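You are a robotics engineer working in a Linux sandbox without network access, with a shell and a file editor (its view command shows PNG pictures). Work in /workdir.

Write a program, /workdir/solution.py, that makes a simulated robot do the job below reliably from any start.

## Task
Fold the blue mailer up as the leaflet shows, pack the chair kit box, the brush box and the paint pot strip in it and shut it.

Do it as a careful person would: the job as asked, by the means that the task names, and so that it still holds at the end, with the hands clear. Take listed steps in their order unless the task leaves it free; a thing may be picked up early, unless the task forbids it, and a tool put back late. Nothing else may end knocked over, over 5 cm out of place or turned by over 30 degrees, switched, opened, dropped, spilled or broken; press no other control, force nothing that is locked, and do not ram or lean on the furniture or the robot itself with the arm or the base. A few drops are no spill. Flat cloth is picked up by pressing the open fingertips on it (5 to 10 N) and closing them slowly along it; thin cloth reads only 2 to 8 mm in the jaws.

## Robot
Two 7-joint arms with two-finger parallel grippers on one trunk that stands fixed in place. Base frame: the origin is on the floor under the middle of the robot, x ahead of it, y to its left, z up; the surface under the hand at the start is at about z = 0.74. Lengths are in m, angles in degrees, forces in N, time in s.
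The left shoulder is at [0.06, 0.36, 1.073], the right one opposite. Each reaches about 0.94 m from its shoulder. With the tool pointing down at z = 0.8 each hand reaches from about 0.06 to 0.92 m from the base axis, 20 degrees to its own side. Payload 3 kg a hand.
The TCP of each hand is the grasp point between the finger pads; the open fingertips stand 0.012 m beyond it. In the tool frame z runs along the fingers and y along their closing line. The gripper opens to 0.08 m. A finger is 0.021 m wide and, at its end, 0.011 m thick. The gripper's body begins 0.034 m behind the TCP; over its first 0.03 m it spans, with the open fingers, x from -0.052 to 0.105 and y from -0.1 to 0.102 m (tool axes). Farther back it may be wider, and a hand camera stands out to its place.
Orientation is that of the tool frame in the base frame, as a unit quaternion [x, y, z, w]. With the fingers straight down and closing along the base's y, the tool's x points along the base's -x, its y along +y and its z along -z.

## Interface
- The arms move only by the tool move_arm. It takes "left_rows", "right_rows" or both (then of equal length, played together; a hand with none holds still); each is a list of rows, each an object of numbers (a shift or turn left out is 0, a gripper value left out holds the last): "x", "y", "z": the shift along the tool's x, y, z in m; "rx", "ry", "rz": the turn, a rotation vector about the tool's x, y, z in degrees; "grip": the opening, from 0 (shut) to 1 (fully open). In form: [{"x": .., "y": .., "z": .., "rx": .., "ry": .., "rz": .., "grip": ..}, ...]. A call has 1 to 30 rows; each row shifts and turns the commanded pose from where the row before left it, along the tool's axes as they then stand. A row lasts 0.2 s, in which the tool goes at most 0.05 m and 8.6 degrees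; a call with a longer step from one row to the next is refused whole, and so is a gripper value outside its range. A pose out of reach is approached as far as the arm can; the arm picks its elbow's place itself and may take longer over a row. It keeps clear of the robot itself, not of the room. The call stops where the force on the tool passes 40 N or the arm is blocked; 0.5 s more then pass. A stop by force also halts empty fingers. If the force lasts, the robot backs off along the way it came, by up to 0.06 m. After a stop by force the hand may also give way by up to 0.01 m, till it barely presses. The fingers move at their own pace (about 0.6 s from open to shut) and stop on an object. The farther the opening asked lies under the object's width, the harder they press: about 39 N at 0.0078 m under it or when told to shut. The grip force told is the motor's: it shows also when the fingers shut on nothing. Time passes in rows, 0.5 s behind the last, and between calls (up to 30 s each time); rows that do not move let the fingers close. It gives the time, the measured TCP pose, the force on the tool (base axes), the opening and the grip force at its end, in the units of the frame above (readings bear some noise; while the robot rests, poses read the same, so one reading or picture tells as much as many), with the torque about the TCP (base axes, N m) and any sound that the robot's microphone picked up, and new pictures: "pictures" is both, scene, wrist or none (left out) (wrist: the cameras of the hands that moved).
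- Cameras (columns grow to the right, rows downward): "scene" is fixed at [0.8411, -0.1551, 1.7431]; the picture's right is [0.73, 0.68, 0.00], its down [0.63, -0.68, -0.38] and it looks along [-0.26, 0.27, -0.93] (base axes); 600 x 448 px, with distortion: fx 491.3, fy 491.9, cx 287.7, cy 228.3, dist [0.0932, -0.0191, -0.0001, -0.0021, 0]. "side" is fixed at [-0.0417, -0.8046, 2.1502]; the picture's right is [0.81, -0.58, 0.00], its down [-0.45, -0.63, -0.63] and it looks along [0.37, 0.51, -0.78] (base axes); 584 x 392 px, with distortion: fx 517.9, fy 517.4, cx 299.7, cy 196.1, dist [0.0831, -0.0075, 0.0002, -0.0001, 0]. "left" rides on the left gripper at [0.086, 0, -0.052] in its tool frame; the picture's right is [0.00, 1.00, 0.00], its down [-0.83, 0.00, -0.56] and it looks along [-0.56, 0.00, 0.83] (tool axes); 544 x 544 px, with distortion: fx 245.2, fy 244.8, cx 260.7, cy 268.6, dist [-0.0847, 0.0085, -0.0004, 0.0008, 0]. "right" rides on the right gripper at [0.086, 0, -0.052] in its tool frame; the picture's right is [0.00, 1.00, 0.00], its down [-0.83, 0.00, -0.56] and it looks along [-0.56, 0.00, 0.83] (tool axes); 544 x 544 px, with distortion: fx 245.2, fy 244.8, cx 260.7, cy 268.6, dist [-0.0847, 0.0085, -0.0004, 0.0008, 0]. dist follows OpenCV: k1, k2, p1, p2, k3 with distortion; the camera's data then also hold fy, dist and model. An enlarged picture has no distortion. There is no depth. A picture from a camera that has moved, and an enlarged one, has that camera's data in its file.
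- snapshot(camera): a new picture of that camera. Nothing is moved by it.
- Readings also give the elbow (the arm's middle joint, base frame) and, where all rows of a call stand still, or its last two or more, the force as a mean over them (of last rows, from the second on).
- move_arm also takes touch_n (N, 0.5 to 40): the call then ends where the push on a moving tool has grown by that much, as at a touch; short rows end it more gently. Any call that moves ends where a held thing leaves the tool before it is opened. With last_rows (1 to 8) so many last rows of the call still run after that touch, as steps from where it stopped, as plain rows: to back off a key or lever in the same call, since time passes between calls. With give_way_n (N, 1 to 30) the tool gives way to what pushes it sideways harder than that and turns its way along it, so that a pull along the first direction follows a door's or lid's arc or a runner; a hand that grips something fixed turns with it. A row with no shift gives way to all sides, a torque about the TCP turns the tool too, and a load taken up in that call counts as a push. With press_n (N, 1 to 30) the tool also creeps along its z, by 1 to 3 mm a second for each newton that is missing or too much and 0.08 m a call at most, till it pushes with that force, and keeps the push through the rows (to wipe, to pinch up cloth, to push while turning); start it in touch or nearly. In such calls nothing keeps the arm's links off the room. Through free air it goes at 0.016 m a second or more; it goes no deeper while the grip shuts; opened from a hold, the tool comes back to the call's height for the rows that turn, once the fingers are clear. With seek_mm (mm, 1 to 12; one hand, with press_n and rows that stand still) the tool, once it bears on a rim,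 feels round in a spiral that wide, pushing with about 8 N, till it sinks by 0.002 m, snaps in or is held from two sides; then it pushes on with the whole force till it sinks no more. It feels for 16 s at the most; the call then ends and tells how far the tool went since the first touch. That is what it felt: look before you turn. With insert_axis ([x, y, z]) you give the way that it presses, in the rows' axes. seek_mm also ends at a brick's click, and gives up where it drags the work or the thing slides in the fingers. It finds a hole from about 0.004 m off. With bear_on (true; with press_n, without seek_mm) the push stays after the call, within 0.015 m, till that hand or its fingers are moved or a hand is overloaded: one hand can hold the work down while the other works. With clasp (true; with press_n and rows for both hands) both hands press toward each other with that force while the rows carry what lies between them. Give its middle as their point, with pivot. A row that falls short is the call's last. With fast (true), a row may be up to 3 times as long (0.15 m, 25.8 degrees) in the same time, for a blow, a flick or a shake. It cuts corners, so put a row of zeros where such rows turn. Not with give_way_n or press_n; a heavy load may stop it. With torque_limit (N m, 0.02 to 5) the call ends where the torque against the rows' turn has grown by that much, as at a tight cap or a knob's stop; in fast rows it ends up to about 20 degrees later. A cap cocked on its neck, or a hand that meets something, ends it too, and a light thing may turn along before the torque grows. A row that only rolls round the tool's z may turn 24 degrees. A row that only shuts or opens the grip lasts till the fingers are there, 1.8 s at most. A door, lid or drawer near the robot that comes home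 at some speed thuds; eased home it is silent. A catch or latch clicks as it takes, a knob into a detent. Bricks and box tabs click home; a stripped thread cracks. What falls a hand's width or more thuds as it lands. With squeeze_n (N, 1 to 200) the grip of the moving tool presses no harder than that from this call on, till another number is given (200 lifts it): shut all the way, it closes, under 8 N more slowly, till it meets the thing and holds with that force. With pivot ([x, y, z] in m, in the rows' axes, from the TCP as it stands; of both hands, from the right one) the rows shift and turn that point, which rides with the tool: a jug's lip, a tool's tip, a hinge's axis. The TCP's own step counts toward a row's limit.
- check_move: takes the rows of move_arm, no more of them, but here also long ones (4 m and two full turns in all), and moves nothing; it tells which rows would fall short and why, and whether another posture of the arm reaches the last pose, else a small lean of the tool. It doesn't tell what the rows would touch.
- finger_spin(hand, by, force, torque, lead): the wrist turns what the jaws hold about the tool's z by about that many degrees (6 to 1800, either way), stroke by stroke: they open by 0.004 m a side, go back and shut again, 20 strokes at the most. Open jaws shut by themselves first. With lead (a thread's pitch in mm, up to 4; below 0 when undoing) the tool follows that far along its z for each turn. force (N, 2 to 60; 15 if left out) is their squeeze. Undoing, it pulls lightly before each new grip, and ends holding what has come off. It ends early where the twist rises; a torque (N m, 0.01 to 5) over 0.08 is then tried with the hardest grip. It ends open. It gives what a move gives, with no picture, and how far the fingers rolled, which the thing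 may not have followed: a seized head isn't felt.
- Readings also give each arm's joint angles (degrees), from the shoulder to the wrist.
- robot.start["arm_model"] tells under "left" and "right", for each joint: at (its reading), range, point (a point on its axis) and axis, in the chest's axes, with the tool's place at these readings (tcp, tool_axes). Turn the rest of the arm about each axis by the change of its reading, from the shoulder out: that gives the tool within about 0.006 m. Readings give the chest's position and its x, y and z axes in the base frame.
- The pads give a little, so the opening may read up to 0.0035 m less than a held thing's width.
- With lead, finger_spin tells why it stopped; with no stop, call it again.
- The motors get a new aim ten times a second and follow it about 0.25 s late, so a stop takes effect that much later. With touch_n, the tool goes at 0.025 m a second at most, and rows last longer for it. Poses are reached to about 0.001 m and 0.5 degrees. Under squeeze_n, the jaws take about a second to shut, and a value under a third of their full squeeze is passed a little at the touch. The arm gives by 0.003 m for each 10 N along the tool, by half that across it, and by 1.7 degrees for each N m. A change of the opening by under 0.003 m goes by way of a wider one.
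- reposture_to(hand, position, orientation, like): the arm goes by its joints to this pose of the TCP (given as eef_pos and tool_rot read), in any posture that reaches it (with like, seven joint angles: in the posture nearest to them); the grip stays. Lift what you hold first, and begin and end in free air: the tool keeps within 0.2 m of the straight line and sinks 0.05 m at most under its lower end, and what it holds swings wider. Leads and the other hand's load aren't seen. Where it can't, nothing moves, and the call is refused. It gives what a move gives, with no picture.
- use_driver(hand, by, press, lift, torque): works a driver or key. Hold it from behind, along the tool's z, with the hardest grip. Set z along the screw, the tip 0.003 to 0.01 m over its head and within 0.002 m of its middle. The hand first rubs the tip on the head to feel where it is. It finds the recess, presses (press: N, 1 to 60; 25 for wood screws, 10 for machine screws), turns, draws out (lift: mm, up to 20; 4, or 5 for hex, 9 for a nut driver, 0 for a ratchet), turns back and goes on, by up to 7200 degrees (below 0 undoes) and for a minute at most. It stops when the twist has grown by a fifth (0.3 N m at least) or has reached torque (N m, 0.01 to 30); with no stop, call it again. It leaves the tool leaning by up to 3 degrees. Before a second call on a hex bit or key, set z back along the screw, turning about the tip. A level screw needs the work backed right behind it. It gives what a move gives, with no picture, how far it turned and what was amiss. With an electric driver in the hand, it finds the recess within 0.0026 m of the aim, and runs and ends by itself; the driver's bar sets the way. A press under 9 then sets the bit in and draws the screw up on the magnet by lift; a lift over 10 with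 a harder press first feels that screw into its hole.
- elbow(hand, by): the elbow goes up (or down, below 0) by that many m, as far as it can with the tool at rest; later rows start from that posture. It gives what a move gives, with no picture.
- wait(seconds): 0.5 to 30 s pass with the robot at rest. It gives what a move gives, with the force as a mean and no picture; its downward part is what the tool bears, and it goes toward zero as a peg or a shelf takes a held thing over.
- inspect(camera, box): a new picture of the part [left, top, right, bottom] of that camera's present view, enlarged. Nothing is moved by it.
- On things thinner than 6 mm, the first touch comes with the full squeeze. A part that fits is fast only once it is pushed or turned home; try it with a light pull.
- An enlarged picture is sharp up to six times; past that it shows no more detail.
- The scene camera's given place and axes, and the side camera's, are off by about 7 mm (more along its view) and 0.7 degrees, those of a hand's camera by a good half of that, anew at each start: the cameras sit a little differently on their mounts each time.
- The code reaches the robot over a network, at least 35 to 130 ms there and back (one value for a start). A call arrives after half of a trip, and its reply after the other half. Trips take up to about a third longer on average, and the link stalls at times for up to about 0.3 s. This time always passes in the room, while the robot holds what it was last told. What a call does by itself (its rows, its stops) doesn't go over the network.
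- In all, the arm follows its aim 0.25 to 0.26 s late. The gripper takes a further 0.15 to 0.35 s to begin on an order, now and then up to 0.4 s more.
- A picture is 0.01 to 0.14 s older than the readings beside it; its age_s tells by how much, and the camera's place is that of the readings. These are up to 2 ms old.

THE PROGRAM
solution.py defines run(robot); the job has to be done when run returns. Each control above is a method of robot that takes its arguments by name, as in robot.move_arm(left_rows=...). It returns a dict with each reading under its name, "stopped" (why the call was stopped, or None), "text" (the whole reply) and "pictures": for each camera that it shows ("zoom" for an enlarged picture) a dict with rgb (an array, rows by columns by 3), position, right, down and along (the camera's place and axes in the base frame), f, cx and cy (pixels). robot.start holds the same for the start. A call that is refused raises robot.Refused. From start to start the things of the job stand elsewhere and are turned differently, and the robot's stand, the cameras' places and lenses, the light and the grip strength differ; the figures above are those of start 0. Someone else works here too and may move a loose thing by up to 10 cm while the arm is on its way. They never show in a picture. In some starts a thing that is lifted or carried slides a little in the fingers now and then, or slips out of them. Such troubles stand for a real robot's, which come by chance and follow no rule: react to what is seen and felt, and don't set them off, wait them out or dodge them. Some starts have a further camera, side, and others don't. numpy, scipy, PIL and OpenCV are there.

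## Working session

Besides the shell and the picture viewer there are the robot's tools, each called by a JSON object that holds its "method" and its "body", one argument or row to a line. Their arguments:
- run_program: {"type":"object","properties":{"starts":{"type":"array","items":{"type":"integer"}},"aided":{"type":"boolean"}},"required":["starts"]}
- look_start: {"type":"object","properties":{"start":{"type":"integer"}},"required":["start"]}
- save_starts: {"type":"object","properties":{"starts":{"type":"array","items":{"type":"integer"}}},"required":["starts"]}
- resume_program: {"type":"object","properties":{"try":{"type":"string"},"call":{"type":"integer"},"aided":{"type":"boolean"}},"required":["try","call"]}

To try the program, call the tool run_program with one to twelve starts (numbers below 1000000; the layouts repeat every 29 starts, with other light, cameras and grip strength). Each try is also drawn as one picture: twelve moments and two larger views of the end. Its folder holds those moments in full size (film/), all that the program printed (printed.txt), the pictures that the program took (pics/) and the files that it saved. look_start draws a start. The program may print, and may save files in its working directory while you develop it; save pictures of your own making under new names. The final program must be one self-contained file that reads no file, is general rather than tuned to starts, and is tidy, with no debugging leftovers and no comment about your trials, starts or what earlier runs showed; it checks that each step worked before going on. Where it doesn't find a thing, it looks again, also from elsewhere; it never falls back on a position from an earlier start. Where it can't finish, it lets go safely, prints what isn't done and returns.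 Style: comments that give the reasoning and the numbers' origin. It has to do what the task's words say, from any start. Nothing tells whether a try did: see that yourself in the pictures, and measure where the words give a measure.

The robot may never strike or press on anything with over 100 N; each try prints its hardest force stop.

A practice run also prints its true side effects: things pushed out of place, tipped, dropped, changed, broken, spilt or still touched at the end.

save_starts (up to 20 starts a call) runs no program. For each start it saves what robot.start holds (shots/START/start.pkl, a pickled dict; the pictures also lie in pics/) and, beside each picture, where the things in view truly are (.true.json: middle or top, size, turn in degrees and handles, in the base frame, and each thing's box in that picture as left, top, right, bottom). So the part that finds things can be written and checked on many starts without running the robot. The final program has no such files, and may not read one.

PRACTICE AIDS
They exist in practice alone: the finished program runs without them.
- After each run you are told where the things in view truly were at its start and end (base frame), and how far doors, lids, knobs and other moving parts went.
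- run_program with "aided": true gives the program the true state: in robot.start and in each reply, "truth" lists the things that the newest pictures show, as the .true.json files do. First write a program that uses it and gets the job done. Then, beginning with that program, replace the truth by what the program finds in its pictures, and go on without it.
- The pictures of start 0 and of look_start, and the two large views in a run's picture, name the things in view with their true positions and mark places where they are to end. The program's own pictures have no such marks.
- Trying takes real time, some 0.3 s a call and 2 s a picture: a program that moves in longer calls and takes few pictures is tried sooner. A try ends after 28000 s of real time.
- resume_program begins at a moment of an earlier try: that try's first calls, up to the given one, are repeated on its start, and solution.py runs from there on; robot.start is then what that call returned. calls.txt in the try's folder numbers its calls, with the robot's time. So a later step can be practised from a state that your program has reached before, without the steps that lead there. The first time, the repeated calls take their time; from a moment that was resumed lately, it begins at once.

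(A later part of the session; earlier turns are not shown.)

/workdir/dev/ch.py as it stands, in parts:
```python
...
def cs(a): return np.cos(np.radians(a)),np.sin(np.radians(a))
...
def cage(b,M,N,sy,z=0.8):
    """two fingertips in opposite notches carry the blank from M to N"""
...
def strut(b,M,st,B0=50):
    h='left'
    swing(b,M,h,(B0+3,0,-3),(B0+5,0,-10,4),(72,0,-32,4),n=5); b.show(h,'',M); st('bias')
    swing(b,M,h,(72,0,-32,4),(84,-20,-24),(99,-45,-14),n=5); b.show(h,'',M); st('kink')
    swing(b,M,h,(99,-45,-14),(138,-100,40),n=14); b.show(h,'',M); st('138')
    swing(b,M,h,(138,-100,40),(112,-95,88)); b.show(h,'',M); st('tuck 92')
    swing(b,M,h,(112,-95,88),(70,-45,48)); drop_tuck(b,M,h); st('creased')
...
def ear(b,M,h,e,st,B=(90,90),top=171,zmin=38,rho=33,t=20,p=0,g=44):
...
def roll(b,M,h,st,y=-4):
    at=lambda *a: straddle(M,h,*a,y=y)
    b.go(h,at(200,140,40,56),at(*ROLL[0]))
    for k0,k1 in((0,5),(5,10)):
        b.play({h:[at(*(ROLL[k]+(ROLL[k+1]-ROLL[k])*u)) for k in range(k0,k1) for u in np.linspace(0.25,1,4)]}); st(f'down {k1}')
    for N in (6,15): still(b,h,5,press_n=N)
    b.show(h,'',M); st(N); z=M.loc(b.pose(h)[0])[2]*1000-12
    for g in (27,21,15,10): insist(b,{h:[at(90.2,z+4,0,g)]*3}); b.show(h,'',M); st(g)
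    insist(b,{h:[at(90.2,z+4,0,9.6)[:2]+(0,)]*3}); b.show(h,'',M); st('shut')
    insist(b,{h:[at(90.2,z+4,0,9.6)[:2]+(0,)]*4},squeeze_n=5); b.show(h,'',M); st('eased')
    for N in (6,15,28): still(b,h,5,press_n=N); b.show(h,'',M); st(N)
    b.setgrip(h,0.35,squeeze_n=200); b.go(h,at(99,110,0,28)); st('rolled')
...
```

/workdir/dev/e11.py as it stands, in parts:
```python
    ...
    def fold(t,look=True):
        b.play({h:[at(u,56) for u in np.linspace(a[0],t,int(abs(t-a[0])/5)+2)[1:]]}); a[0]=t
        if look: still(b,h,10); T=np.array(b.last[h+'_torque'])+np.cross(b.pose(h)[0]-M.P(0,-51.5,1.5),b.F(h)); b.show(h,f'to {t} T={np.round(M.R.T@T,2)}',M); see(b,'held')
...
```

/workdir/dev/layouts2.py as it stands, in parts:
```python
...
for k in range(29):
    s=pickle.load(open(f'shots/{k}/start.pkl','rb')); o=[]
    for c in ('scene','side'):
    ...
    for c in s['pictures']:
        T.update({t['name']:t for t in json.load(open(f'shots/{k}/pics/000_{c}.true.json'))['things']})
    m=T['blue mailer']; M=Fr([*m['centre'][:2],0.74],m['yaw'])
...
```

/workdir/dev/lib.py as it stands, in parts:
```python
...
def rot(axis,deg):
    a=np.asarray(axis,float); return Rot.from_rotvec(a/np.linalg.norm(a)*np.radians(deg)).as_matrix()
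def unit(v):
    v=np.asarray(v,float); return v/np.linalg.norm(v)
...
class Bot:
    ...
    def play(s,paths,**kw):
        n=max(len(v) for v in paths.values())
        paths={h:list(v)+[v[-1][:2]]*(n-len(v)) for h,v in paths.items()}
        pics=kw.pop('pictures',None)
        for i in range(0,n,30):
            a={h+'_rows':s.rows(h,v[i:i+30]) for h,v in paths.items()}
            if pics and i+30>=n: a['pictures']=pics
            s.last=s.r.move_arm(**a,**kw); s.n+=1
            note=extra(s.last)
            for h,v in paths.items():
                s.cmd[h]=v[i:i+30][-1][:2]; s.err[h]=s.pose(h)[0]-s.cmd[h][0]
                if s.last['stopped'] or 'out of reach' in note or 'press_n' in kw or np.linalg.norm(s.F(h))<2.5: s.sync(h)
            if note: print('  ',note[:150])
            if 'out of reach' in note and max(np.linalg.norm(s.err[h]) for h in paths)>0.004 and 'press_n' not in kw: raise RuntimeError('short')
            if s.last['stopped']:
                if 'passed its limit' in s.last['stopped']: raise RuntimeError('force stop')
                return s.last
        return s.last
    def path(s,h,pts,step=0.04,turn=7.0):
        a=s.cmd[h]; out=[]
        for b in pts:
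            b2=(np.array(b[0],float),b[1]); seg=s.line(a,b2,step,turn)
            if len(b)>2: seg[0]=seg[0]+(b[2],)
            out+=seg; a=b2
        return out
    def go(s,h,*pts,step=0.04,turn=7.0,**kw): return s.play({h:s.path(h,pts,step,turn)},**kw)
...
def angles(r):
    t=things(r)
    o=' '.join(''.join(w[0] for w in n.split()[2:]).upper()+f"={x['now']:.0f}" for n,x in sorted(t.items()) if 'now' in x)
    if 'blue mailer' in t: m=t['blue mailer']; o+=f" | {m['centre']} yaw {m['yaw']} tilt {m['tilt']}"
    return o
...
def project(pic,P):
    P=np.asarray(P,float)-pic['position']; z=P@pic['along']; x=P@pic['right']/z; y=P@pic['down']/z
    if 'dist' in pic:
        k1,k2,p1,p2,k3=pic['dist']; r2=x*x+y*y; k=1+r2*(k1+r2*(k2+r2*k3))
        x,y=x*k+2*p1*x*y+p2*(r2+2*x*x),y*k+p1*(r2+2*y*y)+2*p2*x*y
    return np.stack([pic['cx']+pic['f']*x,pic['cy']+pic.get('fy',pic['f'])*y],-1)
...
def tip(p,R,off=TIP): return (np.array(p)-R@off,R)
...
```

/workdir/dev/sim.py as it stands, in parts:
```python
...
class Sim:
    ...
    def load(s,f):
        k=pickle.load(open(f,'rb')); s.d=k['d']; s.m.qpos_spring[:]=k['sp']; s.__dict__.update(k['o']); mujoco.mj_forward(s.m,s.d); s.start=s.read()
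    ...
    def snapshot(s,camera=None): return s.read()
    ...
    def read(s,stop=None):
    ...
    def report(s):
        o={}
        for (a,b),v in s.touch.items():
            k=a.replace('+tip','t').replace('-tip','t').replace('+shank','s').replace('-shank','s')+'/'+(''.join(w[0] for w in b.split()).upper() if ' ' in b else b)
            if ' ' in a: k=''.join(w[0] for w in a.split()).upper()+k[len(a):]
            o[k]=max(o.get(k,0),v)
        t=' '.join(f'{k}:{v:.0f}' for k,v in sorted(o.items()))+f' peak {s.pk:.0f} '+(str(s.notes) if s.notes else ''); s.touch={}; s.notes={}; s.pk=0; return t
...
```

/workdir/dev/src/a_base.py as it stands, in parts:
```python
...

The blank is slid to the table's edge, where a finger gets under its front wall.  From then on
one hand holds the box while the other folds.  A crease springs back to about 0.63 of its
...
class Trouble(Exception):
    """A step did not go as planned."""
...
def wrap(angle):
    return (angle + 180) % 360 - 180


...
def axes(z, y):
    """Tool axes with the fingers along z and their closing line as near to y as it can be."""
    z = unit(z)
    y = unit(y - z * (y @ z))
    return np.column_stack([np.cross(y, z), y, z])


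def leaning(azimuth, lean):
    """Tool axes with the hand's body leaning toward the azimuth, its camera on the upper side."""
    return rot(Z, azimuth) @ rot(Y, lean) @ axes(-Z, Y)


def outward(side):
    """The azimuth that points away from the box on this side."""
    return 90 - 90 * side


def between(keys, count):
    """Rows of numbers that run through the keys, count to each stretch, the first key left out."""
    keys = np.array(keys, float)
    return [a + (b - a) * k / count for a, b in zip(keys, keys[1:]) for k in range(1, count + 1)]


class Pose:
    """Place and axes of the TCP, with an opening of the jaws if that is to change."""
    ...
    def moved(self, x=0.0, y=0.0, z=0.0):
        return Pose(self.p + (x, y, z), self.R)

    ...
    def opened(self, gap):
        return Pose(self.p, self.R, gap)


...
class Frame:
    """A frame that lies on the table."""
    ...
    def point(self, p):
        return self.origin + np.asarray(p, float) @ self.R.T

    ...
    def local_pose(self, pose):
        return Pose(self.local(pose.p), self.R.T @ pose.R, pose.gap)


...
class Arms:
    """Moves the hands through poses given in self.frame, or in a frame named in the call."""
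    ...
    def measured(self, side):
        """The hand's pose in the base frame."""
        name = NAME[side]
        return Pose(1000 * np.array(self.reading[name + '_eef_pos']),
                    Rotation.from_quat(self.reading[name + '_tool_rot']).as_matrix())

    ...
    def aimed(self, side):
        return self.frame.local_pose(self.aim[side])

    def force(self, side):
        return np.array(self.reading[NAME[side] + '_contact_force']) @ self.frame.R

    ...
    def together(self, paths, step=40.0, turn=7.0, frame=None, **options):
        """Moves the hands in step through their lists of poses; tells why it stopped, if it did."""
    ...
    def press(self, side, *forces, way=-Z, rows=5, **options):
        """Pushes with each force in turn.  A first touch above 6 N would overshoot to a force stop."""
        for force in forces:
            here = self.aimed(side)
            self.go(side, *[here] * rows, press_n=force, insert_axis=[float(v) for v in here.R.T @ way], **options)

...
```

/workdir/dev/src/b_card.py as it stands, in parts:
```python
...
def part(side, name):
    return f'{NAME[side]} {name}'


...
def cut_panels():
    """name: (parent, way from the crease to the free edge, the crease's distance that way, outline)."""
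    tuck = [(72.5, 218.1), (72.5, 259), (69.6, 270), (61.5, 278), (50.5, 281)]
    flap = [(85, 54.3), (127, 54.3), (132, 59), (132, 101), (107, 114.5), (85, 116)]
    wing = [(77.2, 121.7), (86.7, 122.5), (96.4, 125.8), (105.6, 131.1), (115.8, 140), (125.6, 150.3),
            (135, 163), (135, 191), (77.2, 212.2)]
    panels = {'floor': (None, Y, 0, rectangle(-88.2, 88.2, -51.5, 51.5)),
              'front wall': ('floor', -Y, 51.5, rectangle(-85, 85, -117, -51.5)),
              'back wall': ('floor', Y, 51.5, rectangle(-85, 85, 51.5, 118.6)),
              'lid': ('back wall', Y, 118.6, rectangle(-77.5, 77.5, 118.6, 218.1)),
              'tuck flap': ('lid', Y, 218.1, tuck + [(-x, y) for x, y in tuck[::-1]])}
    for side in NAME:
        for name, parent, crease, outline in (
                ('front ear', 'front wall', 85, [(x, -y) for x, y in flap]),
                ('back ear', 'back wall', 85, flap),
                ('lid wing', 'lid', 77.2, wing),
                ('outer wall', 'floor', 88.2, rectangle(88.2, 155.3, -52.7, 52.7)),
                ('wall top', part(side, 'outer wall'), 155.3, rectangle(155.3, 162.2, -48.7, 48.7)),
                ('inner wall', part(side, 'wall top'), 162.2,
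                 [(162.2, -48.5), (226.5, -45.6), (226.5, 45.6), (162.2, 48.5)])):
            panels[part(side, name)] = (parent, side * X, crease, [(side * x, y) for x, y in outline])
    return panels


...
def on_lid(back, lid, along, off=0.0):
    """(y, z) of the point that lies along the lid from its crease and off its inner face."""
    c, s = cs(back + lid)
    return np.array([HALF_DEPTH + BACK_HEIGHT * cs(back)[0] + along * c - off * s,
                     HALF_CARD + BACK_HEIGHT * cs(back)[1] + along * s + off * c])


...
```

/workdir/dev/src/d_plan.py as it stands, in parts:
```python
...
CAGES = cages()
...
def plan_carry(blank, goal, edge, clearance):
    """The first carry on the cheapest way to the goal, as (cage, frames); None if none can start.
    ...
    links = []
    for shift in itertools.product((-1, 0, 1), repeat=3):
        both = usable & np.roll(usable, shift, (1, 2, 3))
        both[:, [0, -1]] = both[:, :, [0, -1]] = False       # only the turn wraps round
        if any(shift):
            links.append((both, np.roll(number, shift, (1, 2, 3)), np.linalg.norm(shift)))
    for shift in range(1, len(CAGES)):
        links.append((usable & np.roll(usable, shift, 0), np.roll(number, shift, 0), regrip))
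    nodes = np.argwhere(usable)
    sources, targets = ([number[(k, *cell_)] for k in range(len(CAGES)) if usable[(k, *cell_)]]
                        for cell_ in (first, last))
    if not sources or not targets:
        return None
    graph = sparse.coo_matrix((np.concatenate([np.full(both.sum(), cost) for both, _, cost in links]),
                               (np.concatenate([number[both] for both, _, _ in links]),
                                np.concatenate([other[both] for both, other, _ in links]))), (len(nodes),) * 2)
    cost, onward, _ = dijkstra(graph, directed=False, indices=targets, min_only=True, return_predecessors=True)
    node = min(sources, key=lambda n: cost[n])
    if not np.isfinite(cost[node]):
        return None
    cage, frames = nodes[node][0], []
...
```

```bash
cd /workdir/dev/src; python3 - <<'E'
s=open('d_plan.py').read()
s=s.replace("""    sources, targets = ([number[(k, *cell_)] for k in range(len(CAGES)) if usable[(k, *cell_)]]
                        for cell_ in (first, last))
    if not sources or not targets:
""","""    off = abs(nodes[:, 1:] - first)
    off[:, 2] = np.minimum(off[:, 2], len(yaws) - off[:, 2])
    sources, targets = np.flatnonzero(off.max(1) <= 1), np.flatnonzero((nodes[:, 1:] == last).all(1))
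    if not len(sources) or not len(targets):
""")
s=s.replace("    nodes = np.argwhere(usable)\n","    nodes = np.argwhere(usable)\n")
open('d_plan.py','w').write(s)
E
cat > e_job.py <<'E'

# ------------------------------------------------------------------------- poses at the card

def lookout(side):
    """From here the hand's camera sees the whole box, and the hand is clear of the other one."""
    return camera_pose(np.array([side * 227.0, -66.0, 320.0]), np.array([0.0, 50.0, 115.0]))


def across(side, lean, pitch=0.0):
    """Tool axes with the closing line across a side wall and the body leaning outward."""
    return rot(X, pitch) @ rot(Y, side * lean) @ axes(-Z, -X)


def aside(side):
    """Half way between the lookout and the poses with the camera on top, so the wrist turns the near way."""
    return Pose((side * 240, -20, 230), across(side, 25))


def resting(point, R, gap=None):
    """The pose in which the lowest corner of the shut fingertips is as high as the point."""
    return tip(np.asarray(point) + Z * (FINGER_HALF * abs(R[2, 0]) + FINGER_THICK * abs(R[2, 1])), R, gap=gap)


class Pinch:
    """A grip on the front wall, near one end of it and leaning outward to make room for the other hand."""

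    def __init__(self, side, x=58.0, height=57.0, lean=30.0):
        self.side, self.x, self.height, self.lean = side, x, height, lean

    def pose(self, angle, y=-HALF_DEPTH, z=HALF_CARD):
        """The hand's pose when the wall stands at the angle over its crease at (y, z)."""
        c, s = cs(angle)
        R = rot(X, 90 - angle) @ rot(Y, self.side * self.lean) @ axes(-Z, -self.side * Y)
        return Pose((self.side * self.x, y - self.height * c, z + self.height * s), R)

    def fork(self, angle, slope, depth, below, gap):
        """Open jaws, sloping down toward the wall; the lower pad reaches depth past its edge, below it."""
        (c, s), (C, S) = cs(angle), cs(slope)
        along, off = depth - FINGER_END, gap / 2 - below
        return Pose((self.side * self.x, -HALF_DEPTH - FRONT_HEIGHT * c - HALF_CARD * s + along * C + off * S,
                     HALF_CARD + FRONT_HEIGHT * s - HALF_CARD * c - along * S + off * C), self.pose(slope).R, gap)


def level_hand(side, slope):
    """Tool axes of a hand that comes level from the side to grip a flap that rises at this slope."""
    return rot(X, slope - 90) @ leaning(outward(side), 90)


def tuck_pose(side, back, lid, tuck, stretch=0.0, x=60.0):
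    """A grip on the side of the tuck flap, 48 from its crease, for these angles of the three creases."""
    slope = back + lid + tuck
    return Pose((side * x, *(on_lid(back, lid, LID_LENGTH) + (48 + stretch) * np.array(cs(slope)))),
                level_hand(side, slope))


def tipped(y, z, angle):
    """Where (y, z) goes when the floor panel is tipped up about its back crease."""
    c, s = cs(angle)
    return HALF_DEPTH - (HALF_DEPTH - y) * c + z * s, (HALF_DEPTH - y) * s + z * c


# ----------------------------------------------------------------------------------- the job

class Job:
    OVERHANG = 35.0      # of the front wall past the table's edge: room for a finger under it

    def __init__(self, robot):
        self.arms = Arms(robot)
        self.eyes = Eyes(self.arms)
        self.fold = dict(FLAT)       # the creases' angles as last seen or as expected
        self.pinch = None            # the grip that holds the box now
        self.edge = self.board = None

    @property
    def box(self):
        return self.arms.frame

    def lid_angles(self):
        return self.fold['back wall'], self.fold['lid'], self.fold['tuck flap']

    def expect(self, angles):
        self.fold.update(angles)

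    def look(self, *loose):
        """Measures the box's place and the loose creases with the cameras of the free hands."""
        free = [side for side in NAME if not self.pinch or self.pinch.side != side]
        self.arms.together({side: [lookout(side).opened(80)] for side in free})
        self.arms.frame, self.fold = self.eyes.fit_box(free, self.box, self.fold, loose)

    # ------------------------------------------------------------------- sliding the blank

    def room_from(self, near, far):
        """How far to the left the board reaches between these distances from the robot."""
        corners = self.board.point([(*(BOARD_HALF * k), 0) for k in ((1, 1), (1, -1), (-1, -1), (-1, 1), (1, 1))])
        rim = np.array(between(corners, 20))
        return rim[(rim[:, 0] > near) & (rim[:, 0] < far), 1].max(initial=-np.inf)

    def clear_of_board(self, x, width, least=130.0):
        """The y for a box at x that leaves width to its right for a side wall, and room for the lid."""
        return max(least, self.room_from(x - 135, x + 75) + width, self.room_from(x, x + 290) + 150)

    def clearance(self, points):
        """Distance to the board, and to the back of the strip of table that the job takes up."""
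        local = (points - self.board.origin[:2]) @ self.board.R[:2, :2]
        to_board = np.linalg.norm(np.maximum(abs(local) - BOARD_HALF, 0), axis=-1)
        return np.minimum(to_board, self.edge + 430 - points[..., 0])

    def blank_goal(self):
        x = self.edge - self.OVERHANG + HALF_DEPTH + FRONT_HEIGHT
        return Frame(x, max(self.clear_of_board(x, 248), self.clear_of_board(self.work_distance(), 248)), -90.0)

    def work_distance(self):
        """At 545 both arms reach all round the box without meeting, if the table allows it."""
        return float(np.clip(545, self.edge + 62, self.edge + 165))

    def blank_at_edge(self):
        goal = self.blank_goal()
        return abs(self.box.x - goal.x) < 7 and -8 < self.box.y - goal.y < 30 and abs(wrap(self.box.yaw + 90)) < 4

    def drag(self, side, start, shift):
        """Draws something flat along with the open fingertips.  It slips, and goes about half as far."""
        arms, R = self.arms, axes(-Z, Y)
        arms.go(side, tip(start + 60 * Z, R, gap=30), tip(start + 15 * Z, R), frame=ROOM)
        arms.go(side, tip(start + 4 * Z, R), step=8, frame=ROOM)
        arms.press(side, 5)
        here = ROOM.local_pose(arms.aim[side])
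        arms.go(side, here.moved(*shift), step=8, frame=ROOM, press_n=5)
        arms.go(side, arms.aimed(side).moved(z=20), arms.aimed(side).moved(z=120))

    def carry(self, cage, frames):
        arms, blank = self.arms, self.box
        half_way = frames[len(frames) // 2].yaw
        half_way = blank.yaw + wrap(half_way - blank.yaw)
        # The fingertips stay square to the card; of the four ways, that with most travel in the wrist.
        turns = {side: 90 * round((roll - half_way) / 90) for side, roll in ((LEFT, 30), (RIGHT, 75))}

        def corner(side, out, z, gap=None):
            place, way = cage[side]
            return tip((*(place + out * way), z), rot(Z, turns[side]) @ axes(-Z, Y), gap=gap)

        def both(*spots, **options):
            arms.together({side: [corner(side, *spot) for spot in spots] for side in NAME}, **options)

        self.turn_wrists({side: blank.pose(corner(side, 12, 130)) for side in NAME})
        both((12, 130, 0), (12, 40))
        if not self.eyes.blank_still_at(blank):
            return both((12, 130))
        both((12, 18))
        both((12, 5), step=8)
        arms.together({side: [arms.aimed(side)] * 4 for side in NAME}, press_n=3)
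        if any(arms.pose(side).p[2] - FINGER_END > 2.2 for side in NAME):
            raise Trouble('a finger came down on the card')
        both((12, 0.8), (12, 0.8), (0.7, 0.8), step=4)       # just clear of the table, well below the card's top
        arms.together({side: [ROOM.local_pose(frame.pose(corner(side, 0.7, 0.8))) for frame in frames]
                       for side in NAME}, step=20, turn=5.1, frame=ROOM)
        arms.frame = frames[-1]
        both((6, 2), (10, 25), step=8)
        both((25, 130))

    def turn_wrists(self, goals):
        """Goes to downward poses by way of the wrists' middle, so that neither turns into its stop."""
        self.arms.together({side: [Pose(ROOM.local((goal.p + self.arms.aim[side].p) / 2), rot(Z, 45) @ axes(-Z, Y)),
                                   ROOM.local_pose(goal)] for side, goal in goals.items()}, frame=ROOM)

    def bring_blank(self):
        """One move of the blank toward the edge, with its front wall toward the robot."""
        goal = self.blank_goal()
        plan = plan_carry(self.box, goal, self.edge, self.clearance)
        if plan:
            self.carry(*plan)
        else:        # no pair of corners is in reach
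            middle = ROOM.local(self.box.point(MIDDLE))
            way = goal.point(MIDDLE)[:2] + (30, 0) - middle[:2]
            self.drag(LEFT, middle + (0, 0, 3), way * min(2, 120 / np.linalg.norm(way)))

    def look_at_blank(self):
        self.arms.frame = self.eyes.find_blank(self.box)

    # ---------------------------------------------------------------------- holding the box

    def pin(self, side, x, y, azimuth):
        """Holds the flat card down at (x, y) with the shut fingers, leaning out of the other hand's way."""
        arms, R = self.arms, leaning(azimuth, 32)
        arms.go(side, resting((x, y, 110), R, gap=0), resting((x, y, 25), R))
        arms.go(side, resting((x, y, 8), R), step=10)
        arms.press(side, 6)
        arms.press(side, 25, bear_on=True)
        for _ in range(2):       # a leaning hand also pushes sideways, by 3.5 N for each mm it is off
            drift = arms.force(side) * (1, 1, 0)
            if np.linalg.norm(drift) > 2:
                arms.aim[side] = arms.aim[side]
                arms.go(side, *[arms.aimed(side).moved(*drift / 3.5)] * 3, press_n=25, bear_on=True,
                        insert_axis=[float(v) for v in R.T @ -Z])

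    def lift_off(self, side, out=80.0):
        here = self.arms.aimed(side)
        self.arms.go(side, here.moved(z=20), here.moved(x=side * out, z=130), aside(side))

    def check_pinch(self, side, what):
        if not 1.5 < self.arms.gap(side) < 5.5:      # the card reads 2.5 to 3
            raise Trouble(f'the {what} is not in the jaws')

    def bear_down(self):
        self.check_pinch(self.pinch.side, 'front wall')
        self.arms.press(self.pinch.side, 10, bear_on=True)

    def hold(self, side):
        """Has this hand hold the box by its front wall and press it to the table."""
        if self.pinch and self.pinch.side == side:
            return
        if self.pinch:
            self.let_go()
            self.look()
        arms, pinch = self.arms, Pinch(side)
        pose = pinch.pose(min(self.fold['front wall'] + 2, 88))
        arms.go(side, pose.back(60).moved(z=30).opened(48), pose.back(40))
        arms.go(side, pose, step=20)
        arms.grip(side, 0)
        self.check_pinch(side, 'front wall')
        self.pinch = pinch
        arms.go(side, pinch.pose(90))
        self.bear_down()
        self.expect({'front wall': 90})

    def let_go(self):
        if self.pinch:
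            arms, side = self.arms, self.pinch.side
            arms.go(side, self.pinch.pose(max(self.front_at_rest, 64)))
            arms.grip(side, 32)
            arms.go(side, arms.aimed(side).back(70), lookout(side))
            self.pinch = None
            self.expect({'front wall': self.front_at_rest})

    def slide_to(self, x, y, angle=90.0):
        """Slides the held box along the table, and squares it to the table's edge."""
        arms, pinch, goal = self.arms, self.pinch, Frame(x, y, -90.0)
        if np.linalg.norm(goal.origin - self.box.origin) > 8 or abs(wrap(self.box.yaw + 90)) > 3:
            arms.go(pinch.side, pinch.pose(angle, z=2.5))
            arms.frame = goal
            arms.go(pinch.side, pinch.pose(angle, z=2.5), pinch.pose(angle), step=15, turn=3)
            self.bear_down()

    def take_tuck(self, side):
        arms, (back, lid, tuck) = self.arms, self.lid_angles()
        grip = tuck_pose(side, back, lid, tuck)
        arms.go(side, aside(side), grip.moved(x=side * 140, y=-30, z=50).opened(80), grip.moved(x=side * 70), grip,
                step=30)
        arms.grip(side, 0)
        self.check_pinch(side, 'tuck flap')

    def swing(self, side, *keys, count=8):
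        """Leads the held tuck flap through these (back wall, lid, tuck, stretch)."""
        self.arms.go(side, *[tuck_pose(side, *key) for key in between(keys, count)], step=15)

    def drop_tuck(self, side):
        self.arms.grip(side, 64)
        here = self.arms.aimed(side)
        self.arms.go(side, here.back(100), here.back(140).moved(z=80), aside(side))

    # ------------------------------------------------------------------------ front and back

    def raise_walls(self):
        """Forks the front wall up at the table's edge, then turns the floor over onto the pinned lid."""
        arms, pinch = self.arms, Pinch(RIGHT, x=62.0, height=57.5, lean=0.0)
        start, slope, end = self.fold['front wall'], 48.0, 56.0
        arms.go(LEFT, aside(LEFT))
        self.pin(LEFT, -45, 5, 150)
        fork = pinch.fork(start, slope, 22, 4, 48)
        arms.go(RIGHT, fork.moved(y=-21, z=110).opened(48), fork.moved(y=-21), step=30)
        arms.go(RIGHT, fork, step=8)
        arms.go(RIGHT, *[pinch.fork(*key, 0, 48) for key in between([(start, slope, 22), (end, end, 20)], 11)],
                *[pinch.fork(end, end, 20, 0, gap) for gap in (38, 28, 18, 10, 3)])
        arms.grip(RIGHT, 0)
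        self.expect({'front wall': 28})
        self.check_pinch(RIGHT, 'front wall')
        arms.go(LEFT, arms.aimed(LEFT).moved(z=20), arms.aimed(LEFT).moved(z=60))
        self.pin(LEFT, -62, 200, 150)

        def page(angle):     # the floor turned up about its back crease, the hand nearly as it was
            return pinch.pose(end + angle / 21, *tipped(-HALF_DEPTH - 0.5, HALF_CARD, angle))

        # Turned by 128, the back wall stays at about 50 once the floor lies flat again.
        arms.go(RIGHT, *map(page, np.linspace(5, 128, 22)), *map(page, np.linspace(123, 60, 10)))
        self.check_pinch(RIGHT, 'front wall')
        self.lift_off(LEFT)
        box = self.box
        arms.frame = Frame(min(box.x + 25, self.work_distance()), box.y, box.yaw)
        arms.go(RIGHT, pinch.pose(80, z=6), step=8, turn=3)
        arms.press(RIGHT, 5, rows=10)
        pinch.height = (arms.pose(RIGHT).p[2] - HALF_CARD) / cs(80)[1]      # the wall slips a little in the jaws
        arms.go(RIGHT, pinch.pose(80))
        self.pinch, self.front_at_rest = pinch, 45.0
        self.expect({'front wall': 80, 'back wall': 51})
        self.bear_down()
        self.slide_to(self.work_distance(), box.y, 80)

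    def crease_lid(self):
        """With the tuck flap for a handle, folds the back wall far in, the lid back and the tuck in.

        The lid then hangs back, out of the hands' way, and its weight no longer opens the back wall.
        """
        self.hold(RIGHT)
        self.take_tuck(LEFT)
        back, lid, tuck = self.lid_angles()
        # Wall and lid are one straight strut.  Bending the tuck backward first makes it kink the right way.
        kink = [(back + 4, 0, -10, 4), (72, 0, -32, 4), (84, -20, -24, 0)] if lid > -20 else []
        self.swing(LEFT, (back, lid, tuck, 0), *kink, (99, -45, -14, 0), count=5)
        self.swing(LEFT, (99, -45, -14, 0), (138, -100, 40, 0), count=14)
        self.swing(LEFT, (138, -100, 40, 0), (112, -95, 88, 0), (70, -45, 48, 0))
        self.check_pinch(LEFT, 'tuck flap')
        self.drop_tuck(LEFT)
        self.expect({'back wall': 62, 'lid': -47, 'tuck flap': 42})

    def overfold_front(self):
        """Presses the front wall down to about 148, from where it springs back to nearly upright."""
        arms, R = self.arms, across(RIGHT, 12)
        arms.go(LEFT, aside(LEFT))
        self.pin(LEFT, -140, -10, 180)
        self.let_go()

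        def on_wall(angle):
            c, s = cs(angle)
            return tip((42, -HALF_DEPTH - 54 * c - HALF_CARD * s, HALF_CARD + 54 * s - HALF_CARD * c), R, x=-FINGER_HALF)

        arms.go(RIGHT, tip((42, -125, 110), R, gap=0), tip((42, -125, 35), R))
        arms.go(RIGHT, on_wall(90), *map(on_wall, np.linspace(97, 138, 7)), step=10)
        arms.press(RIGHT, 8, 16, 24, way=unit((0, 0.3, -0.95)))
        arms.go(RIGHT, *map(on_wall, np.linspace(135, 90, 7)), tip((42, -85, 50), R), tip((42, -85, 110), R), step=15)
        arms.go(RIGHT, lookout(RIGHT))
        self.lift_off(LEFT)
        self.front_at_rest = 83.0
        self.expect({'front wall': 83})

    # ---------------------------------------------------------------------------- side walls

    def fold_ear(self, side, end):
        """One finger of the open jaws sweeps the ear round to 171; it springs back to about 85."""
        wall = self.fold[END[end] + ' wall']
        yields = wall < 75       # a back wall that no side holds yet gives way to the push
        walls, lowest = ((wall, wall - 16), 28) if yields else ((wall + 2, wall), 38)
        R, gap = across(side, 20, 10 if end == BACK and not yields else 0), 44

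        def finger(x, y, z):
            return tip((side * x, end * y, z), R, y=side * (gap + FINGER_THICK) / 2)

        def on_ear(angle):       # 33 from the ear's crease and 28 up the wall
            (c, s), (C, S) = cs(angle), cs(np.interp(angle, (90, 171), walls))
            up, inward = np.interp(angle, (50, 95), (57, 28)), 33 * s - HALF_CARD * c
            normal = unit((s, c * S))
            off = normal * (abs(normal) @ (FINGER_THICK / 2, FINGER_HALF))
            return finger(EAR_CREASE + 33 * c + HALF_CARD * s + off[0], HALF_DEPTH + up * C - inward * S + off[1],
                          max(lowest, HALF_CARD + 28 * S + (inward * C if angle > 90 else 0)))

        arms, y = self.arms, HALF_DEPTH + 64 * cs(walls[0])[0] + 26
        arms.go(side, finger(165, y, 130).opened(gap), finger(165, y, lowest + 4))
        arms.go(side, finger(120, y, lowest + 4), on_ear(0), step=12)
        arms.go(side, *map(on_ear, np.linspace(10, 171, 17)), *map(on_ear, np.arange(156, 60, -15)),
                on_ear(66).moved(z=55), step=25)
        self.expect({ear(side, end): 85})

    def fold_ears(self, side):
        self.hold(-side)
        for end in (BACK, FRONT):
            if self.fold[ear(side, end)] < 72:
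                self.fold_ear(side, end)
        self.arms.go(side, self.arms.aimed(side).moved(x=side * 40, z=80))

    def raise_side(self, side):
        """Tips the box up so that a finger gets under the side wall, and creases the wall upright."""
        self.hold(-side)
        arms, pinch, R, home = self.arms, self.pinch, leaning(outward(side), 50), self.box
        rigid = self.fold[part(-side, 'inner wall')] > 60        # the front wall is locked to the floor
        tilt = 26.0 if rigid else 30.0
        if side == RIGHT:        # the hand lies low out to 320 from the box's middle
            self.slide_to(home.x, max(home.y, self.clear_of_board(home.x, 325)))

        def finger(x, y, z):
            return tip((side * x, y, z), R, x=FINGER_HALF)

        def under(angle, tilt, radius=108.0):
            c, s = cs(angle)
            y, z = tipped(np.interp(angle, (30, 70), (-27, -1)), radius * s, tilt)
            return finger(HALF_WIDTH + radius * c, y - 11, z)

        def holder(tilt):
            return pinch.pose(90 + rigid * tilt, *tipped(-HALF_DEPTH, 1.0, tilt))

        entry = finger(202, tipped(-27, 0, tilt)[0] - 11, 19)
        arms.go(side, aside(side), entry.back(100).moved(z=30).opened(0), entry.back(60))
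        arms.go(-side, *map(holder, np.linspace(0, tilt, 8)))
        arms.go(side, entry, under(0, tilt, 112), *[under(a, tilt) for a in np.linspace(5, 30, 6)], step=12)
        keys = between([(30, tilt), (55, 0)], 8)
        arms.together({side: [under(*key) for key in keys], -side: [holder(t) for _, t in keys]})
        self.bear_down()
        arms.go(side, *[under(a, 0, 104) for a in np.linspace(61, 97, 7)])
        arms.go(side, finger(60, -12, 94), finger(50, -12, 80), step=8)      # on over the top, creasing that too
        arms.go(side, finger(70, -12, 105), finger(130, -12, 112), finger(190, -12, 110), finger(210, -12, 150), step=20)
        arms.go(side, aside(side))
        self.expect({part(side, 'outer wall'): 45, part(side, 'wall top'): 38, part(side, 'inner wall'): 10})
        self.slide_to(home.x, home.y)

    def roll_side(self, side):
        """Straddles the raised wall with the open jaws, so that the palm rolls its upper half down inside."""
        arms = self.arms

        def straddle(x, z, lean, gap):       # (x, z) is the end of the outer pad
            return tip((side * x, -4, z), across(side, lean), y=-side * gap / 2, gap=gap)

        keys = [(200, 85, 40, 56), (165, 55, 42, 56), (135, 32, 45, 56), (113, 44, 45, 54), (100, 50, 45, 54),
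                (90, 52, 45, 54), (90, 52, 35, 50), (90, 50, 25, 44), (90, 45, 15, 38), (90.5, 36, 4, 36), (91, 29, 0, 33)]
        arms.go(side, straddle(200, 140, 40, 56), straddle(*keys[0]), *[straddle(*key) for key in between(keys, 4)])
        arms.press(side, 6, 15)
        # Eased off by 4, the jaws bring the tab over its slot; loosely shut, they let the palm push it home.
        z = arms.pose(side).p[2] - FINGER_END + 4
        shut = straddle(90.2, z, 0, 9.6).opened(0)
        arms.heard = ''
        for pose, options in [(straddle(90.2, z, 0, gap), {}) for gap in (27, 21, 15, 10)] + [(shut, {}), (shut, {'squeeze_n': 5})]:
            for _ in range(3):       # the wall springing in the jaws can pass for a lost load, and end the call
                if not arms.go(side, pose, pose, pose, **options):
                    break
        arms.press(side, 6, 15, 28)
        arms.grip(side, 28, squeeze_n=200)
        arms.go(side, straddle(99, 110, 0, 28), straddle(130, 170, 0, 28))
        self.expect({part(side, name): 90 for name in ('outer wall', 'wall top', 'inner wall', 'front ear', 'back ear')})
        self.expect({'back wall': max(self.fold['back wall'], 84)})

    def lock_first_side(self, side):
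        """The wall top only comes down over upright ears, so the other hand holds the back wall up."""
        self.let_go()
        self.look('back wall', 'lid', 'tuck flap')
        self.take_tuck(-side)
        back, lid, tuck = self.lid_angles()
        # Folded to 80, the tuck's spring keeps the free floor panel down on the table.
        self.swing(-side, (back, lid, tuck, 0), (back + 4, lid, 80, 0), (97, -35, 80, 0))
        self.expect({'back wall': 90, 'lid': -30, 'tuck flap': 82})
        self.arms.go(side, lookout(side))
        self.arms.frame, self.fold = self.eyes.fit_box([side], self.box, self.fold, ())
        self.roll_side(side)
        self.swing(-side, (97, -35, 80, 0), (86, -42, 45, 0))
        self.drop_tuck(-side)
        self.expect({'back wall': 88, 'lid': -49, 'tuck flap': 46})

    def lock_second_side(self, side):
        self.hold(-side)
        self.roll_side(side)

    # --------------------------------------------------------------------------------- the lid

    def fold_wing(self, side):
        """Pinches the wing round to 66, then pushes it flat on the lid; it springs back to about 94."""
        self.hold(-side)
        arms, (back, lid, _) = self.arms, self.lid_angles()
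        slope = max(back + lid + 8, 30)

        def at(slope, out, off, turn, gap, finger=False):
            normal = np.cross(X, (0, *cs(slope)))
            c, s = cs(turn)
            closing = side * normal * c - X * s
            R = axes(np.cross(-Y, closing), closing)
            p = (side * (WING_CREASE + out), *on_lid(back + 3, slope - back - 3, 57, off))
            return tip(p, R, y=-side * gap / 2, gap=gap) if finger else Pose(p, R, gap)

        def pinching(angle, turn, gap):
            return at(slope, *(50 * np.array(cs(angle))), turn, gap)

        def pushing(slope, out, off, share):     # the lid gives way under the push, to 22 below level
            return at(slope - (slope + 22) * share, out, off, 66, 24, finger=True)

        push = [(19, 41, 0), (4, 44, 0), (-10, 43, 0.05), (-23, 39, 0.18), (-35, 33, 0.36), (-46, 25, 0.55),
                (-54, 16, 0.75), (-57, 6, 1)]
        arms.go(side, at(slope, 110, 70, 60, 70), at(slope, 85, 25, 38, 70), pinching(0, 38, 70), step=30)
        arms.go(side, *[pinching(*key) for key in between([(0, 38, 70), (38, 38, 8)], 10)],
                *[pinching(a, a, 8) for a in np.linspace(44, 66, 5)])
        arms.go(side, *[pushing(slope, *key) for key in push[:3]], step=5)
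        arms.go(side, *[pushing(slope, *key) for key in push[3:]], step=8, turn=4)
        arms.go(side, *[pushing(slope - 8, *key) for key in push[-2:0:-1]], step=12)
        arms.go(side, *[pushing(slope, *key, 0) for key in ((10, 50), (20, 85), (90, 110))], step=20)
        self.expect({part(side, 'lid wing'): 94, 'lid': -63})

    def pin_side(self, side):
        """Lays a nearly level hand on a side wall's top, where the lid passes it."""
        arms, R = self.arms, leaning(outward(side), 82)

        def at(x, z):
            return tip((side * x, -22, z), R, x=-FINGER_HALF)

        arms.go(side, aside(side), at(155, 120).opened(0), at(85.5, 95))
        arms.go(side, at(85.5, 74), step=10)
        arms.press(side, 6)
        arms.press(side, 18, bear_on=True)

    def shut(self):
        """Lifts the lid from behind, then lowers it with the open jaws astride the tuck's crease.

        One finger bears on the lid and the other bends the tuck in, so its edge passes the front wall.
        """
        arms, side, gap = self.arms, LEFT, 62.0
        back, lid, _ = self.lid_angles()
        slope = back + lid + 11
        self.pin_side(-side)

        def hand(yz, roll, gap, x=50.0):
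            return tip((side * x, *yz), level_hand(side, roll - 90), gap=gap)

        def behind(slope, roll, off=-15.0, x=50.0):
            return hand(on_lid(86, slope - 86, 76, off), roll, 0, x)

        def astride(opening, from_crease, roll, gap=gap):    # placed by where the back finger meets the lid
            c, s = cs(roll)
            spot = on_lid(89, 91 - opening, LID_LENGTH - from_crease, -HALF_CARD)
            return hand(spot + (gap / 2 * c + FINGER_HALF * s, gap / 2 * s - FINGER_HALF * c), roll, gap)

        def bending(opening, tuck, down_tuck):       # the front finger meets the tuck that far from its crease
            corner = HALF_CARD * np.tan(np.radians(tuck / 2))
            c, s = cs(tuck)
            skew = np.degrees(np.arcsin((down_tuck + corner) * s / gap))
            return astride(opening, gap * cs(skew)[0] - (down_tuck + corner) * c - corner, 180 - opening + skew)

        arms.go(side, aside(side), behind(slope + 40, 180, x=190), behind(slope, 180, -36, x=130),
                behind(slope, 180, -36), step=30)
        arms.go(side, *[behind(*key) for key in [(slope, 175)] + between([(slope, 175), (105, 120)], 7)], step=12)
        arms.go(side, *[astride(75, 20, 122, g) for g in np.linspace(0, gap, 6)])
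        # The tuck is bent no further than its way in needs: its spring against the wall keeps the lid shut.
        keys = [(72, 40, 50), (62, 62, 50), (54, 82, 49), (46, 98, 47), (38, 107, 45), (32, 107, 42), (26, 105, 33),
                (21, 103, 24)]
        arms.go(side, *[bending(*key) for key in between(keys, 5)])
        arms.go(side, astride(21, 40, 182), step=5)
        arms.go(side, *[astride(*key, 182) for key in between([(21, 40), (1, 30)], 10)])
        arms.press(side, 6)
        here = arms.aimed(side)
        arms.go(side, here.moved(z=50), here.back(100).moved(z=100), aside(side))
        self.lift_off(-side, 100)
        self.expect({'back wall': 88, 'lid': 88, 'tuck flap': 90, 'front wall': 85})

    def press_lid(self):
        arms, R = self.arms, across(LEFT, 10)
        arms.go(LEFT, resting((0, -32, 150), R, gap=0), resting((0, -32, 95), R))
        arms.go(LEFT, resting((0, -32, 80), R), step=8)
        arms.press(LEFT, 5, 12)
        arms.go(LEFT, resting((0, -32, 150), R))

    # --------------------------------------------------------------------------------- packing

    def pack(self, name):
        arms, width = self.arms, THINGS[name][1]
        level = list(THINGS).index(name)
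        arms.go(LEFT, lookout(LEFT).moved(x=-120))
        things = self.eyes.find_things(self.board)
        for hover in (90, 45):
            thing, top = things[name]
            R = rot(Z, (thing.yaw + 45) % 180 - 45) @ axes(-Z, Y)
            arms.go(RIGHT, Pose((thing.x, thing.y, top + hover + 60), R, 80), Pose((thing.x, thing.y, top + hover), R), frame=ROOM)
            things = self.eyes.refit_things(things)
        thing, top = things[name]
        room = {-1: 9.0, 1: 9.0}
        for other, (frame, _) in things.items():
            x, y, _ = thing.local(frame.origin)
            if other != name and abs(x) < 70:
                way = int(np.sign(y))
                room[way] = min(room[way], (abs(y) - (width + THINGS[other][1]) / 2 - FINGER_THICK) / 2)
        R = rot(Z, (thing.yaw + 45) % 180 - 45) @ axes(-Z, Y)
        grasp = Pose(ROOM.local(thing.point((0, (room[1] - room[-1]) / 2, top + 4))), R)
        arms.go(RIGHT, grasp.moved(z=20).opened(width + room[1] + room[-1]), grasp.moved(z=20), frame=ROOM)
        if arms.go(RIGHT, grasp, step=10, touch_n=8, frame=ROOM):
            raise Trouble('a finger came down on something')
        arms.grip(RIGHT, 0)
        arms.go(RIGHT, grasp.moved(z=30), step=10, frame=ROOM)
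        if abs(arms.gap(RIGHT) - width + 2) > 4:
            raise Trouble(f'the {name} is not in the jaws')
        R = axes(-Z, -Y)
        arms.go(RIGHT, grasp.moved(z=150), frame=ROOM)
        arms.go(RIGHT, Pose((0, -10, 190), R), Pose((0, 2, 110), R), step=30)
        arms.go(RIGHT, Pose((0, 2, max(46, 3 + THING_HEIGHT * (level + 1) + 5)), R), step=10, touch_n=8)
        arms.grip(RIGHT, width + 10)
        arms.go(RIGHT, Pose((0, 2, 110), R), Pose((0, -10, 190), R), step=25)

    # ------------------------------------------------------------------------------ the whole

    def work(self):
        self.edge, self.board, self.arms.frame = self.eyes.survey()
        for _ in range(8):
            if self.blank_at_edge():
                break
            self.bring_blank()
            self.look_at_blank()
        self.raise_walls()
        self.look('back wall')
        self.crease_lid()
        self.look('back wall', 'lid', 'tuck flap')
        self.overfold_front()
        self.look('front wall', 'back wall')
        self.fold_ears(RIGHT)
        self.look('back wall', ear(RIGHT, BACK), ear(RIGHT, FRONT))
        self.raise_side(RIGHT)
        self.lock_first_side(RIGHT)
        self.look('back wall', 'lid')
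        self.hold(RIGHT)
        self.slide_to(self.work_distance(), self.clear_of_board(self.work_distance(), 115, 100 if self.work_distance() < 555 else 60))
        self.look()
        self.fold_ears(LEFT)
        self.look(ear(LEFT, BACK), ear(LEFT, FRONT))
        self.raise_side(LEFT)
        self.look()
        self.lock_second_side(LEFT)
        self.look()
        for side in (LEFT, RIGHT):
            self.fold_wing(side)
            self.look(part(side, 'lid wing'))
        self.let_go()
        self.look()
        for name in THINGS:
            self.pack(name)
        self.look()
        self.shut()
        self.look()
        self.press_lid()
        self.look()


def run(robot):
    Job(robot).work()
E
sed -i '/arms.aim\[side\] = arms.aim\[side\]/d' e_job.py
cat > c_truth.py <<'E'

CAMERA_AT, CAMERA_ALONG = np.array([86.0, 0.0, -52.0]), unit((-0.563, 0.0, 0.8264))
def camera_pose(eye, target):
    along = unit(target - eye)
    R = axes(along, np.cross(Z, along)) @ axes(CAMERA_ALONG, Y).T
    return Pose(eye - R @ CAMERA_AT, R)
def view(side, target, azimuth, distance, height):
    way = np.array([*cs(azimuth), 0])
    for pull in range(0, 400, 15):
        eye = target + distance * way + height * Z
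        eye[:2] += pull * unit(SHOULDER[side] - eye[:2])
        pose = camera_pose(eye, target + 0.25 * height * Z)
        if np.linalg.norm(pose.back(207).p - (*SHOULDER[side], 333)) < REACH - 30: break
    return pose
class Eyes:
    def __init__(s,arms): s.arms=arms; s.T={}
    def shoot(s,sides,tag,*more):
        pics={}; T={}
        for side in sides:
            r=s.arms.call('snapshot',camera=NAME[side]); T.update(things(r))
            if 'pictures' in r: pics[side]=r['pictures'][NAME[side]]
        s.T.update(T)
        if pics: dump(tag,dict(pics=pics,truth=T,hands={k:(s.arms.measured(k).p,s.arms.measured(k).R,s.arms.gap(k)) for k in NAME},more=more))
        return T
    def thing(s,n): t=s.T[n]; return Frame(t['centre'][0]*1000,t['centre'][1]*1000,t['yaw'])
    def survey(s):
        a=s.arms; D=axes(-Z,Y)
        a.together({LEFT:[Pose((500,230,350),D,80)],RIGHT:[Pose((500,-170,350),D,80)]},frame=ROOM); s.shoot(NAME,'survey')
        B=s.thing('blue mailer'); c=ROOM.local(B.point(MIDDLE))
        for (al,ar),h in(((100,-150),330),((155,-85),270)):
            a.together({LEFT:[view(LEFT,c,al,230,h)],RIGHT:[view(RIGHT,c,ar,230,600-h)]},frame=ROOM); s.shoot(NAME,'calib')
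        b=s.thing('brush box'); m=s.T['blue mailer']['centre']
        E=EDGES[min(EDGES,key=lambda k:np.hypot(k[0]-m[0],k[1]-m[1]))]
        return E,b,s.thing('blue mailer')
    def blank_still_at(s,B):
        s.shoot(NAME,'hover'); N=s.thing('blue mailer'); return np.linalg.norm(N.origin-B.origin)<4
    def find_blank(s,B):
        c=ROOM.local(B.point(MIDDLE)); s.arms.together({LEFT:[view(LEFT,c,130,230,300)],RIGHT:[view(RIGHT,c,-130,230,300)]},frame=ROOM)
        s.shoot(NAME,'blank'); return s.thing('blue mailer')
    def fit_box(s,sides,box,fold,loose):
        T=s.shoot(sides,'box',(box.x,box.y,box.yaw),dict(fold),loose); fold=dict(fold)
        for n in fold:
            t=T.get('blue mailer '+n) or (n=='tuck flap' and T.get('blue mailer tuck'))
            if t: fold[n]=t['now']
        return s.thing('blue mailer'),fold
    def things(s): return {n:(s.thing(n),s.T[n]['centre'][2]*1000-TABLE+8) for n in THINGS if s.T[n]['centre'][2]>0.755 and np.linalg.norm(s.arms.frame.local(s.thing(n).origin))>90}
    def find_things(s,board):
        s.arms.go(RIGHT,view(RIGHT,ROOM.local(board.origin),-150,110,290).opened(80),frame=ROOM); s.shoot([RIGHT],'things'); return s.things()
    def refit_things(s,things): s.shoot([RIGHT],'thing'); return s.things()
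E
cat > z_dev.py <<'E'

# ---- development wrapper
import pickle, sys, builtins, traceback, os
np.set_printoptions(precision=1, suppress=True, linewidth=160)
REAL = 'S' not in globals() and 'Sim' not in globals()
_LOG = open('log.txt', 'w') if REAL else sys.stdout
def print(*a): builtins.print(*a, file=_LOG, flush=True)
EDGES=@EDGES@
def things(r):
    t=r.get('truth',[])
    if isinstance(t,dict): t=t.get('things',t)
    return {x['name']:x for x in t}
def angles(t):
    o=' '.join(''.join(w[0] for w in n.split()[2:]).upper()+f"={x['now']:.0f}" for n,x in sorted(t.items()) if 'now' in x and abs(x['now'])>2.5)
    if 'blue mailer' in t: m=t['blue mailer']; o+=f" | {m['centre'][0]*1000:.0f} {m['centre'][1]*1000:.0f} {m['yaw']}"+(f" tilt {m['tilt']}" if m['tilt']>1 else '')
    return o
_N=[0]
def dump(tag,o):
    _N[0]+=1
    for p in o['pics'].values(): p=dict(p)
    pickle.dump(o,open(f'look{_N[0]:03d}_{tag}.pkl','wb'))
    print(f'LOOK {_N[0]} {tag}:',angles(o['truth']))
_call=Arms.call; _C=[0]
def call(s,control,**kw):
    _C[0]+=1
    f=sys._getframe(1); chain=[]
    while f:
        if isinstance(f.f_locals.get('self'),Job) and f.f_code.co_name[0]!='<': chain.append(f'{f.f_code.co_name}')
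        f=f.f_back
    r=_call(s,control,**kw)
    if control!='snapshot':
        o=f"#{_C[0]} {chain[0] if chain else ''}"
        for k in NAME:
            n=NAME[k]
            if n+'_rows' in kw or kw.get('hand')==n: o+=f" {n[0].upper()}{np.round(s.pose(k).p).astype(int).tolist()} F{np.round(s.force(k)).astype(int).tolist()} g{s.gap(k):.1f} q{np.round(r[n+'_joint angles']).astype(int).tolist()}".replace(', ',',')
        print(o)
        x=' | '.join(l for l in r['text'].split('\n') if l and not l.startswith(('time','left_','right_','chest','left joints allow','right joints allow','stops so far')))
        if x: print('  !!',x[:400])
        if not REAL: print('       ',s.robot.report())
    return r
Arms.call=call
def run(robot):
    job=Job(robot)
    try: MAIN(job)
    except Exception:
        print(traceback.format_exc()[-900:])
        if REAL: print('END',angles(things(robot.snapshot(camera='side'))))
def MAIN(job): job.work()
E
cd /workdir; python3 - <<'E'
import sys; sys.path.insert(0,'dev')
from lib import *
from scipy import ndimage
out={}
for k in range(29):
    s=pickle.load(open(f'shots/{k}/start.pkl','rb')); T={}
    for c in s['pictures']: T.update({t['name']:t for t in json.load(open(f'shots/{k}/pics/000_{c}.true.json'))['things']})
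    m=T['blue mailer']['centre']
    E0={**{i:350 for i in(8,17,21)},**{i:400 for i in(0,1,2,4,6,7,10,13,16,19,22,23,24)},**{i:450 for i in(3,5,14,15,18,20,25,26,28)},**{i:500 for i in(9,11,12)},27:550}[k]
    es=[]
    for c,p in s['pictures'].items():
        xs=np.arange(E0-40,E0+40,1.)/1000; ys=np.arange(-0.35,0.55,0.004)
        G=np.stack([*np.meshgrid(xs,ys,indexing='ij'),np.full((len(xs),len(ys)),0.74)],-1); uv=project(p,G).astype(np.float32)
        im=cv2.remap(p['rgb'],uv[...,0],uv[...,1],cv2.INTER_LINEAR).mean(-1); ok=(im.min(0)>0)&(((G-p['position'])@p['along']).min(0)>0.1)
        if ok.sum()<30: continue
        g=np.median(ndimage.gaussian_filter1d(im[:,ok],1.5,axis=0,order=1),axis=1); es.append((c[:2],int(xs[g.argmax()]*1000+.5),round(g.max())))
    print(k,E0,es); out[(m[0],m[1])]=E0
s=open('dev/src/z_dev.py').read().replace('@EDGES@',repr(out)); open('dev/src/z_dev.py','w').write(s)
E
```

```text
0 400 [('sc', 415, 15), ('si', 401, 7)]
1 400 [('sc', 361, 0), ('ri', 424, 0), ('si', 368, 0)]
2 400 [('sc', 368, 6), ('le', 399, 26), ('si', 397, 12)]
3 450 [('sc', 437, 2), ('ri', 436, 31), ('le', 446, 15), ('si', 449, 0)]
4 400 [('sc', 407, 16), ('ri', 394, 30), ('le', 396, 16), ('si', 398, 20)]
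5 450 [('sc', 442, 4), ('ri', 441, 31), ('le', 444, 15), ('si', 439, 9)]
6 400 [('sc', 404, 15), ('ri', 385, 25), ('le', 394, 20), ('si', 397, 0)]
7 400 [('sc', 393, 2), ('si', 403, 3)]
8 350 [('sc', 352, 2), ('si', 346, 18)]
9 500 [('sc', 505, 7), ('ri', 486, 18), ('le', 488, 14), ('si', 496, 14)]
10 400 [('sc', 404, 7), ('le', 395, 20), ('si', 387, 16)]
11 500 [('sc', 494, 13), ('ri', 493, 22), ('le', 493, 21), ('si', 500, 20)]
12 500 [('sc', 471, 0), ('ri', 483, 0), ('si', 510, 0)]
13 400 [('sc', 393, 10), ('ri', 395, 28), ('si', 393, 13)]
14 450 [('sc', 457, 6), ('ri', 442, 26), ('le', 451, 23), ('si', 444, 21)]
15 450 [('sc', 444, 24), ('ri', 440, 26), ('le', 447, 21), ('si', 439, 8)]
16 400 [('sc', 396, 9), ('ri', 385, 26), ('le', 398, 16), ('si', 401, 8)]
17 350 [('sc', 372, 8), ('le', 344, 20), ('si', 344, 22)]
18 450 [('sc', 450, 7), ('ri', 436, 24), ('le', 445, 15), ('si', 462, 10)]
19 400 [('sc', 380, 12), ('le', 394, 24), ('si', 398, 16)]
20 450 [('sc', 446, 18), ('ri', 447, 25), ('le', 450, 17), ('si', 449, 17)]
21 350 [('sc', 349, 13), ('si', 344, 12)]
22 400 [('sc', 408, 5), ('ri', 392, 22), ('le', 392, 21), ('si', 398, 17)]
23 400 [('sc', 396, 13), ('ri', 389, 26), ('si', 396, 17)]
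24 400 [('sc', 396, 18), ('le', 390, 13), ('si', 406, 14)]
25 450 [('sc', 440, 14), ('ri', 438, 19), ('si', 430, 14)]
26 450 [('sc', 446, 14), ('ri', 442, 34), ('si', 456, 8)]
27 550 [('sc', 543, 3), ('ri', 548, 19), ('le', 538, 20), ('si', 555, 17)]
28 450 [('sc', 440, 13), ('ri', 443, 27), ('le', 452, 22), ('si', 448, 12)]
```

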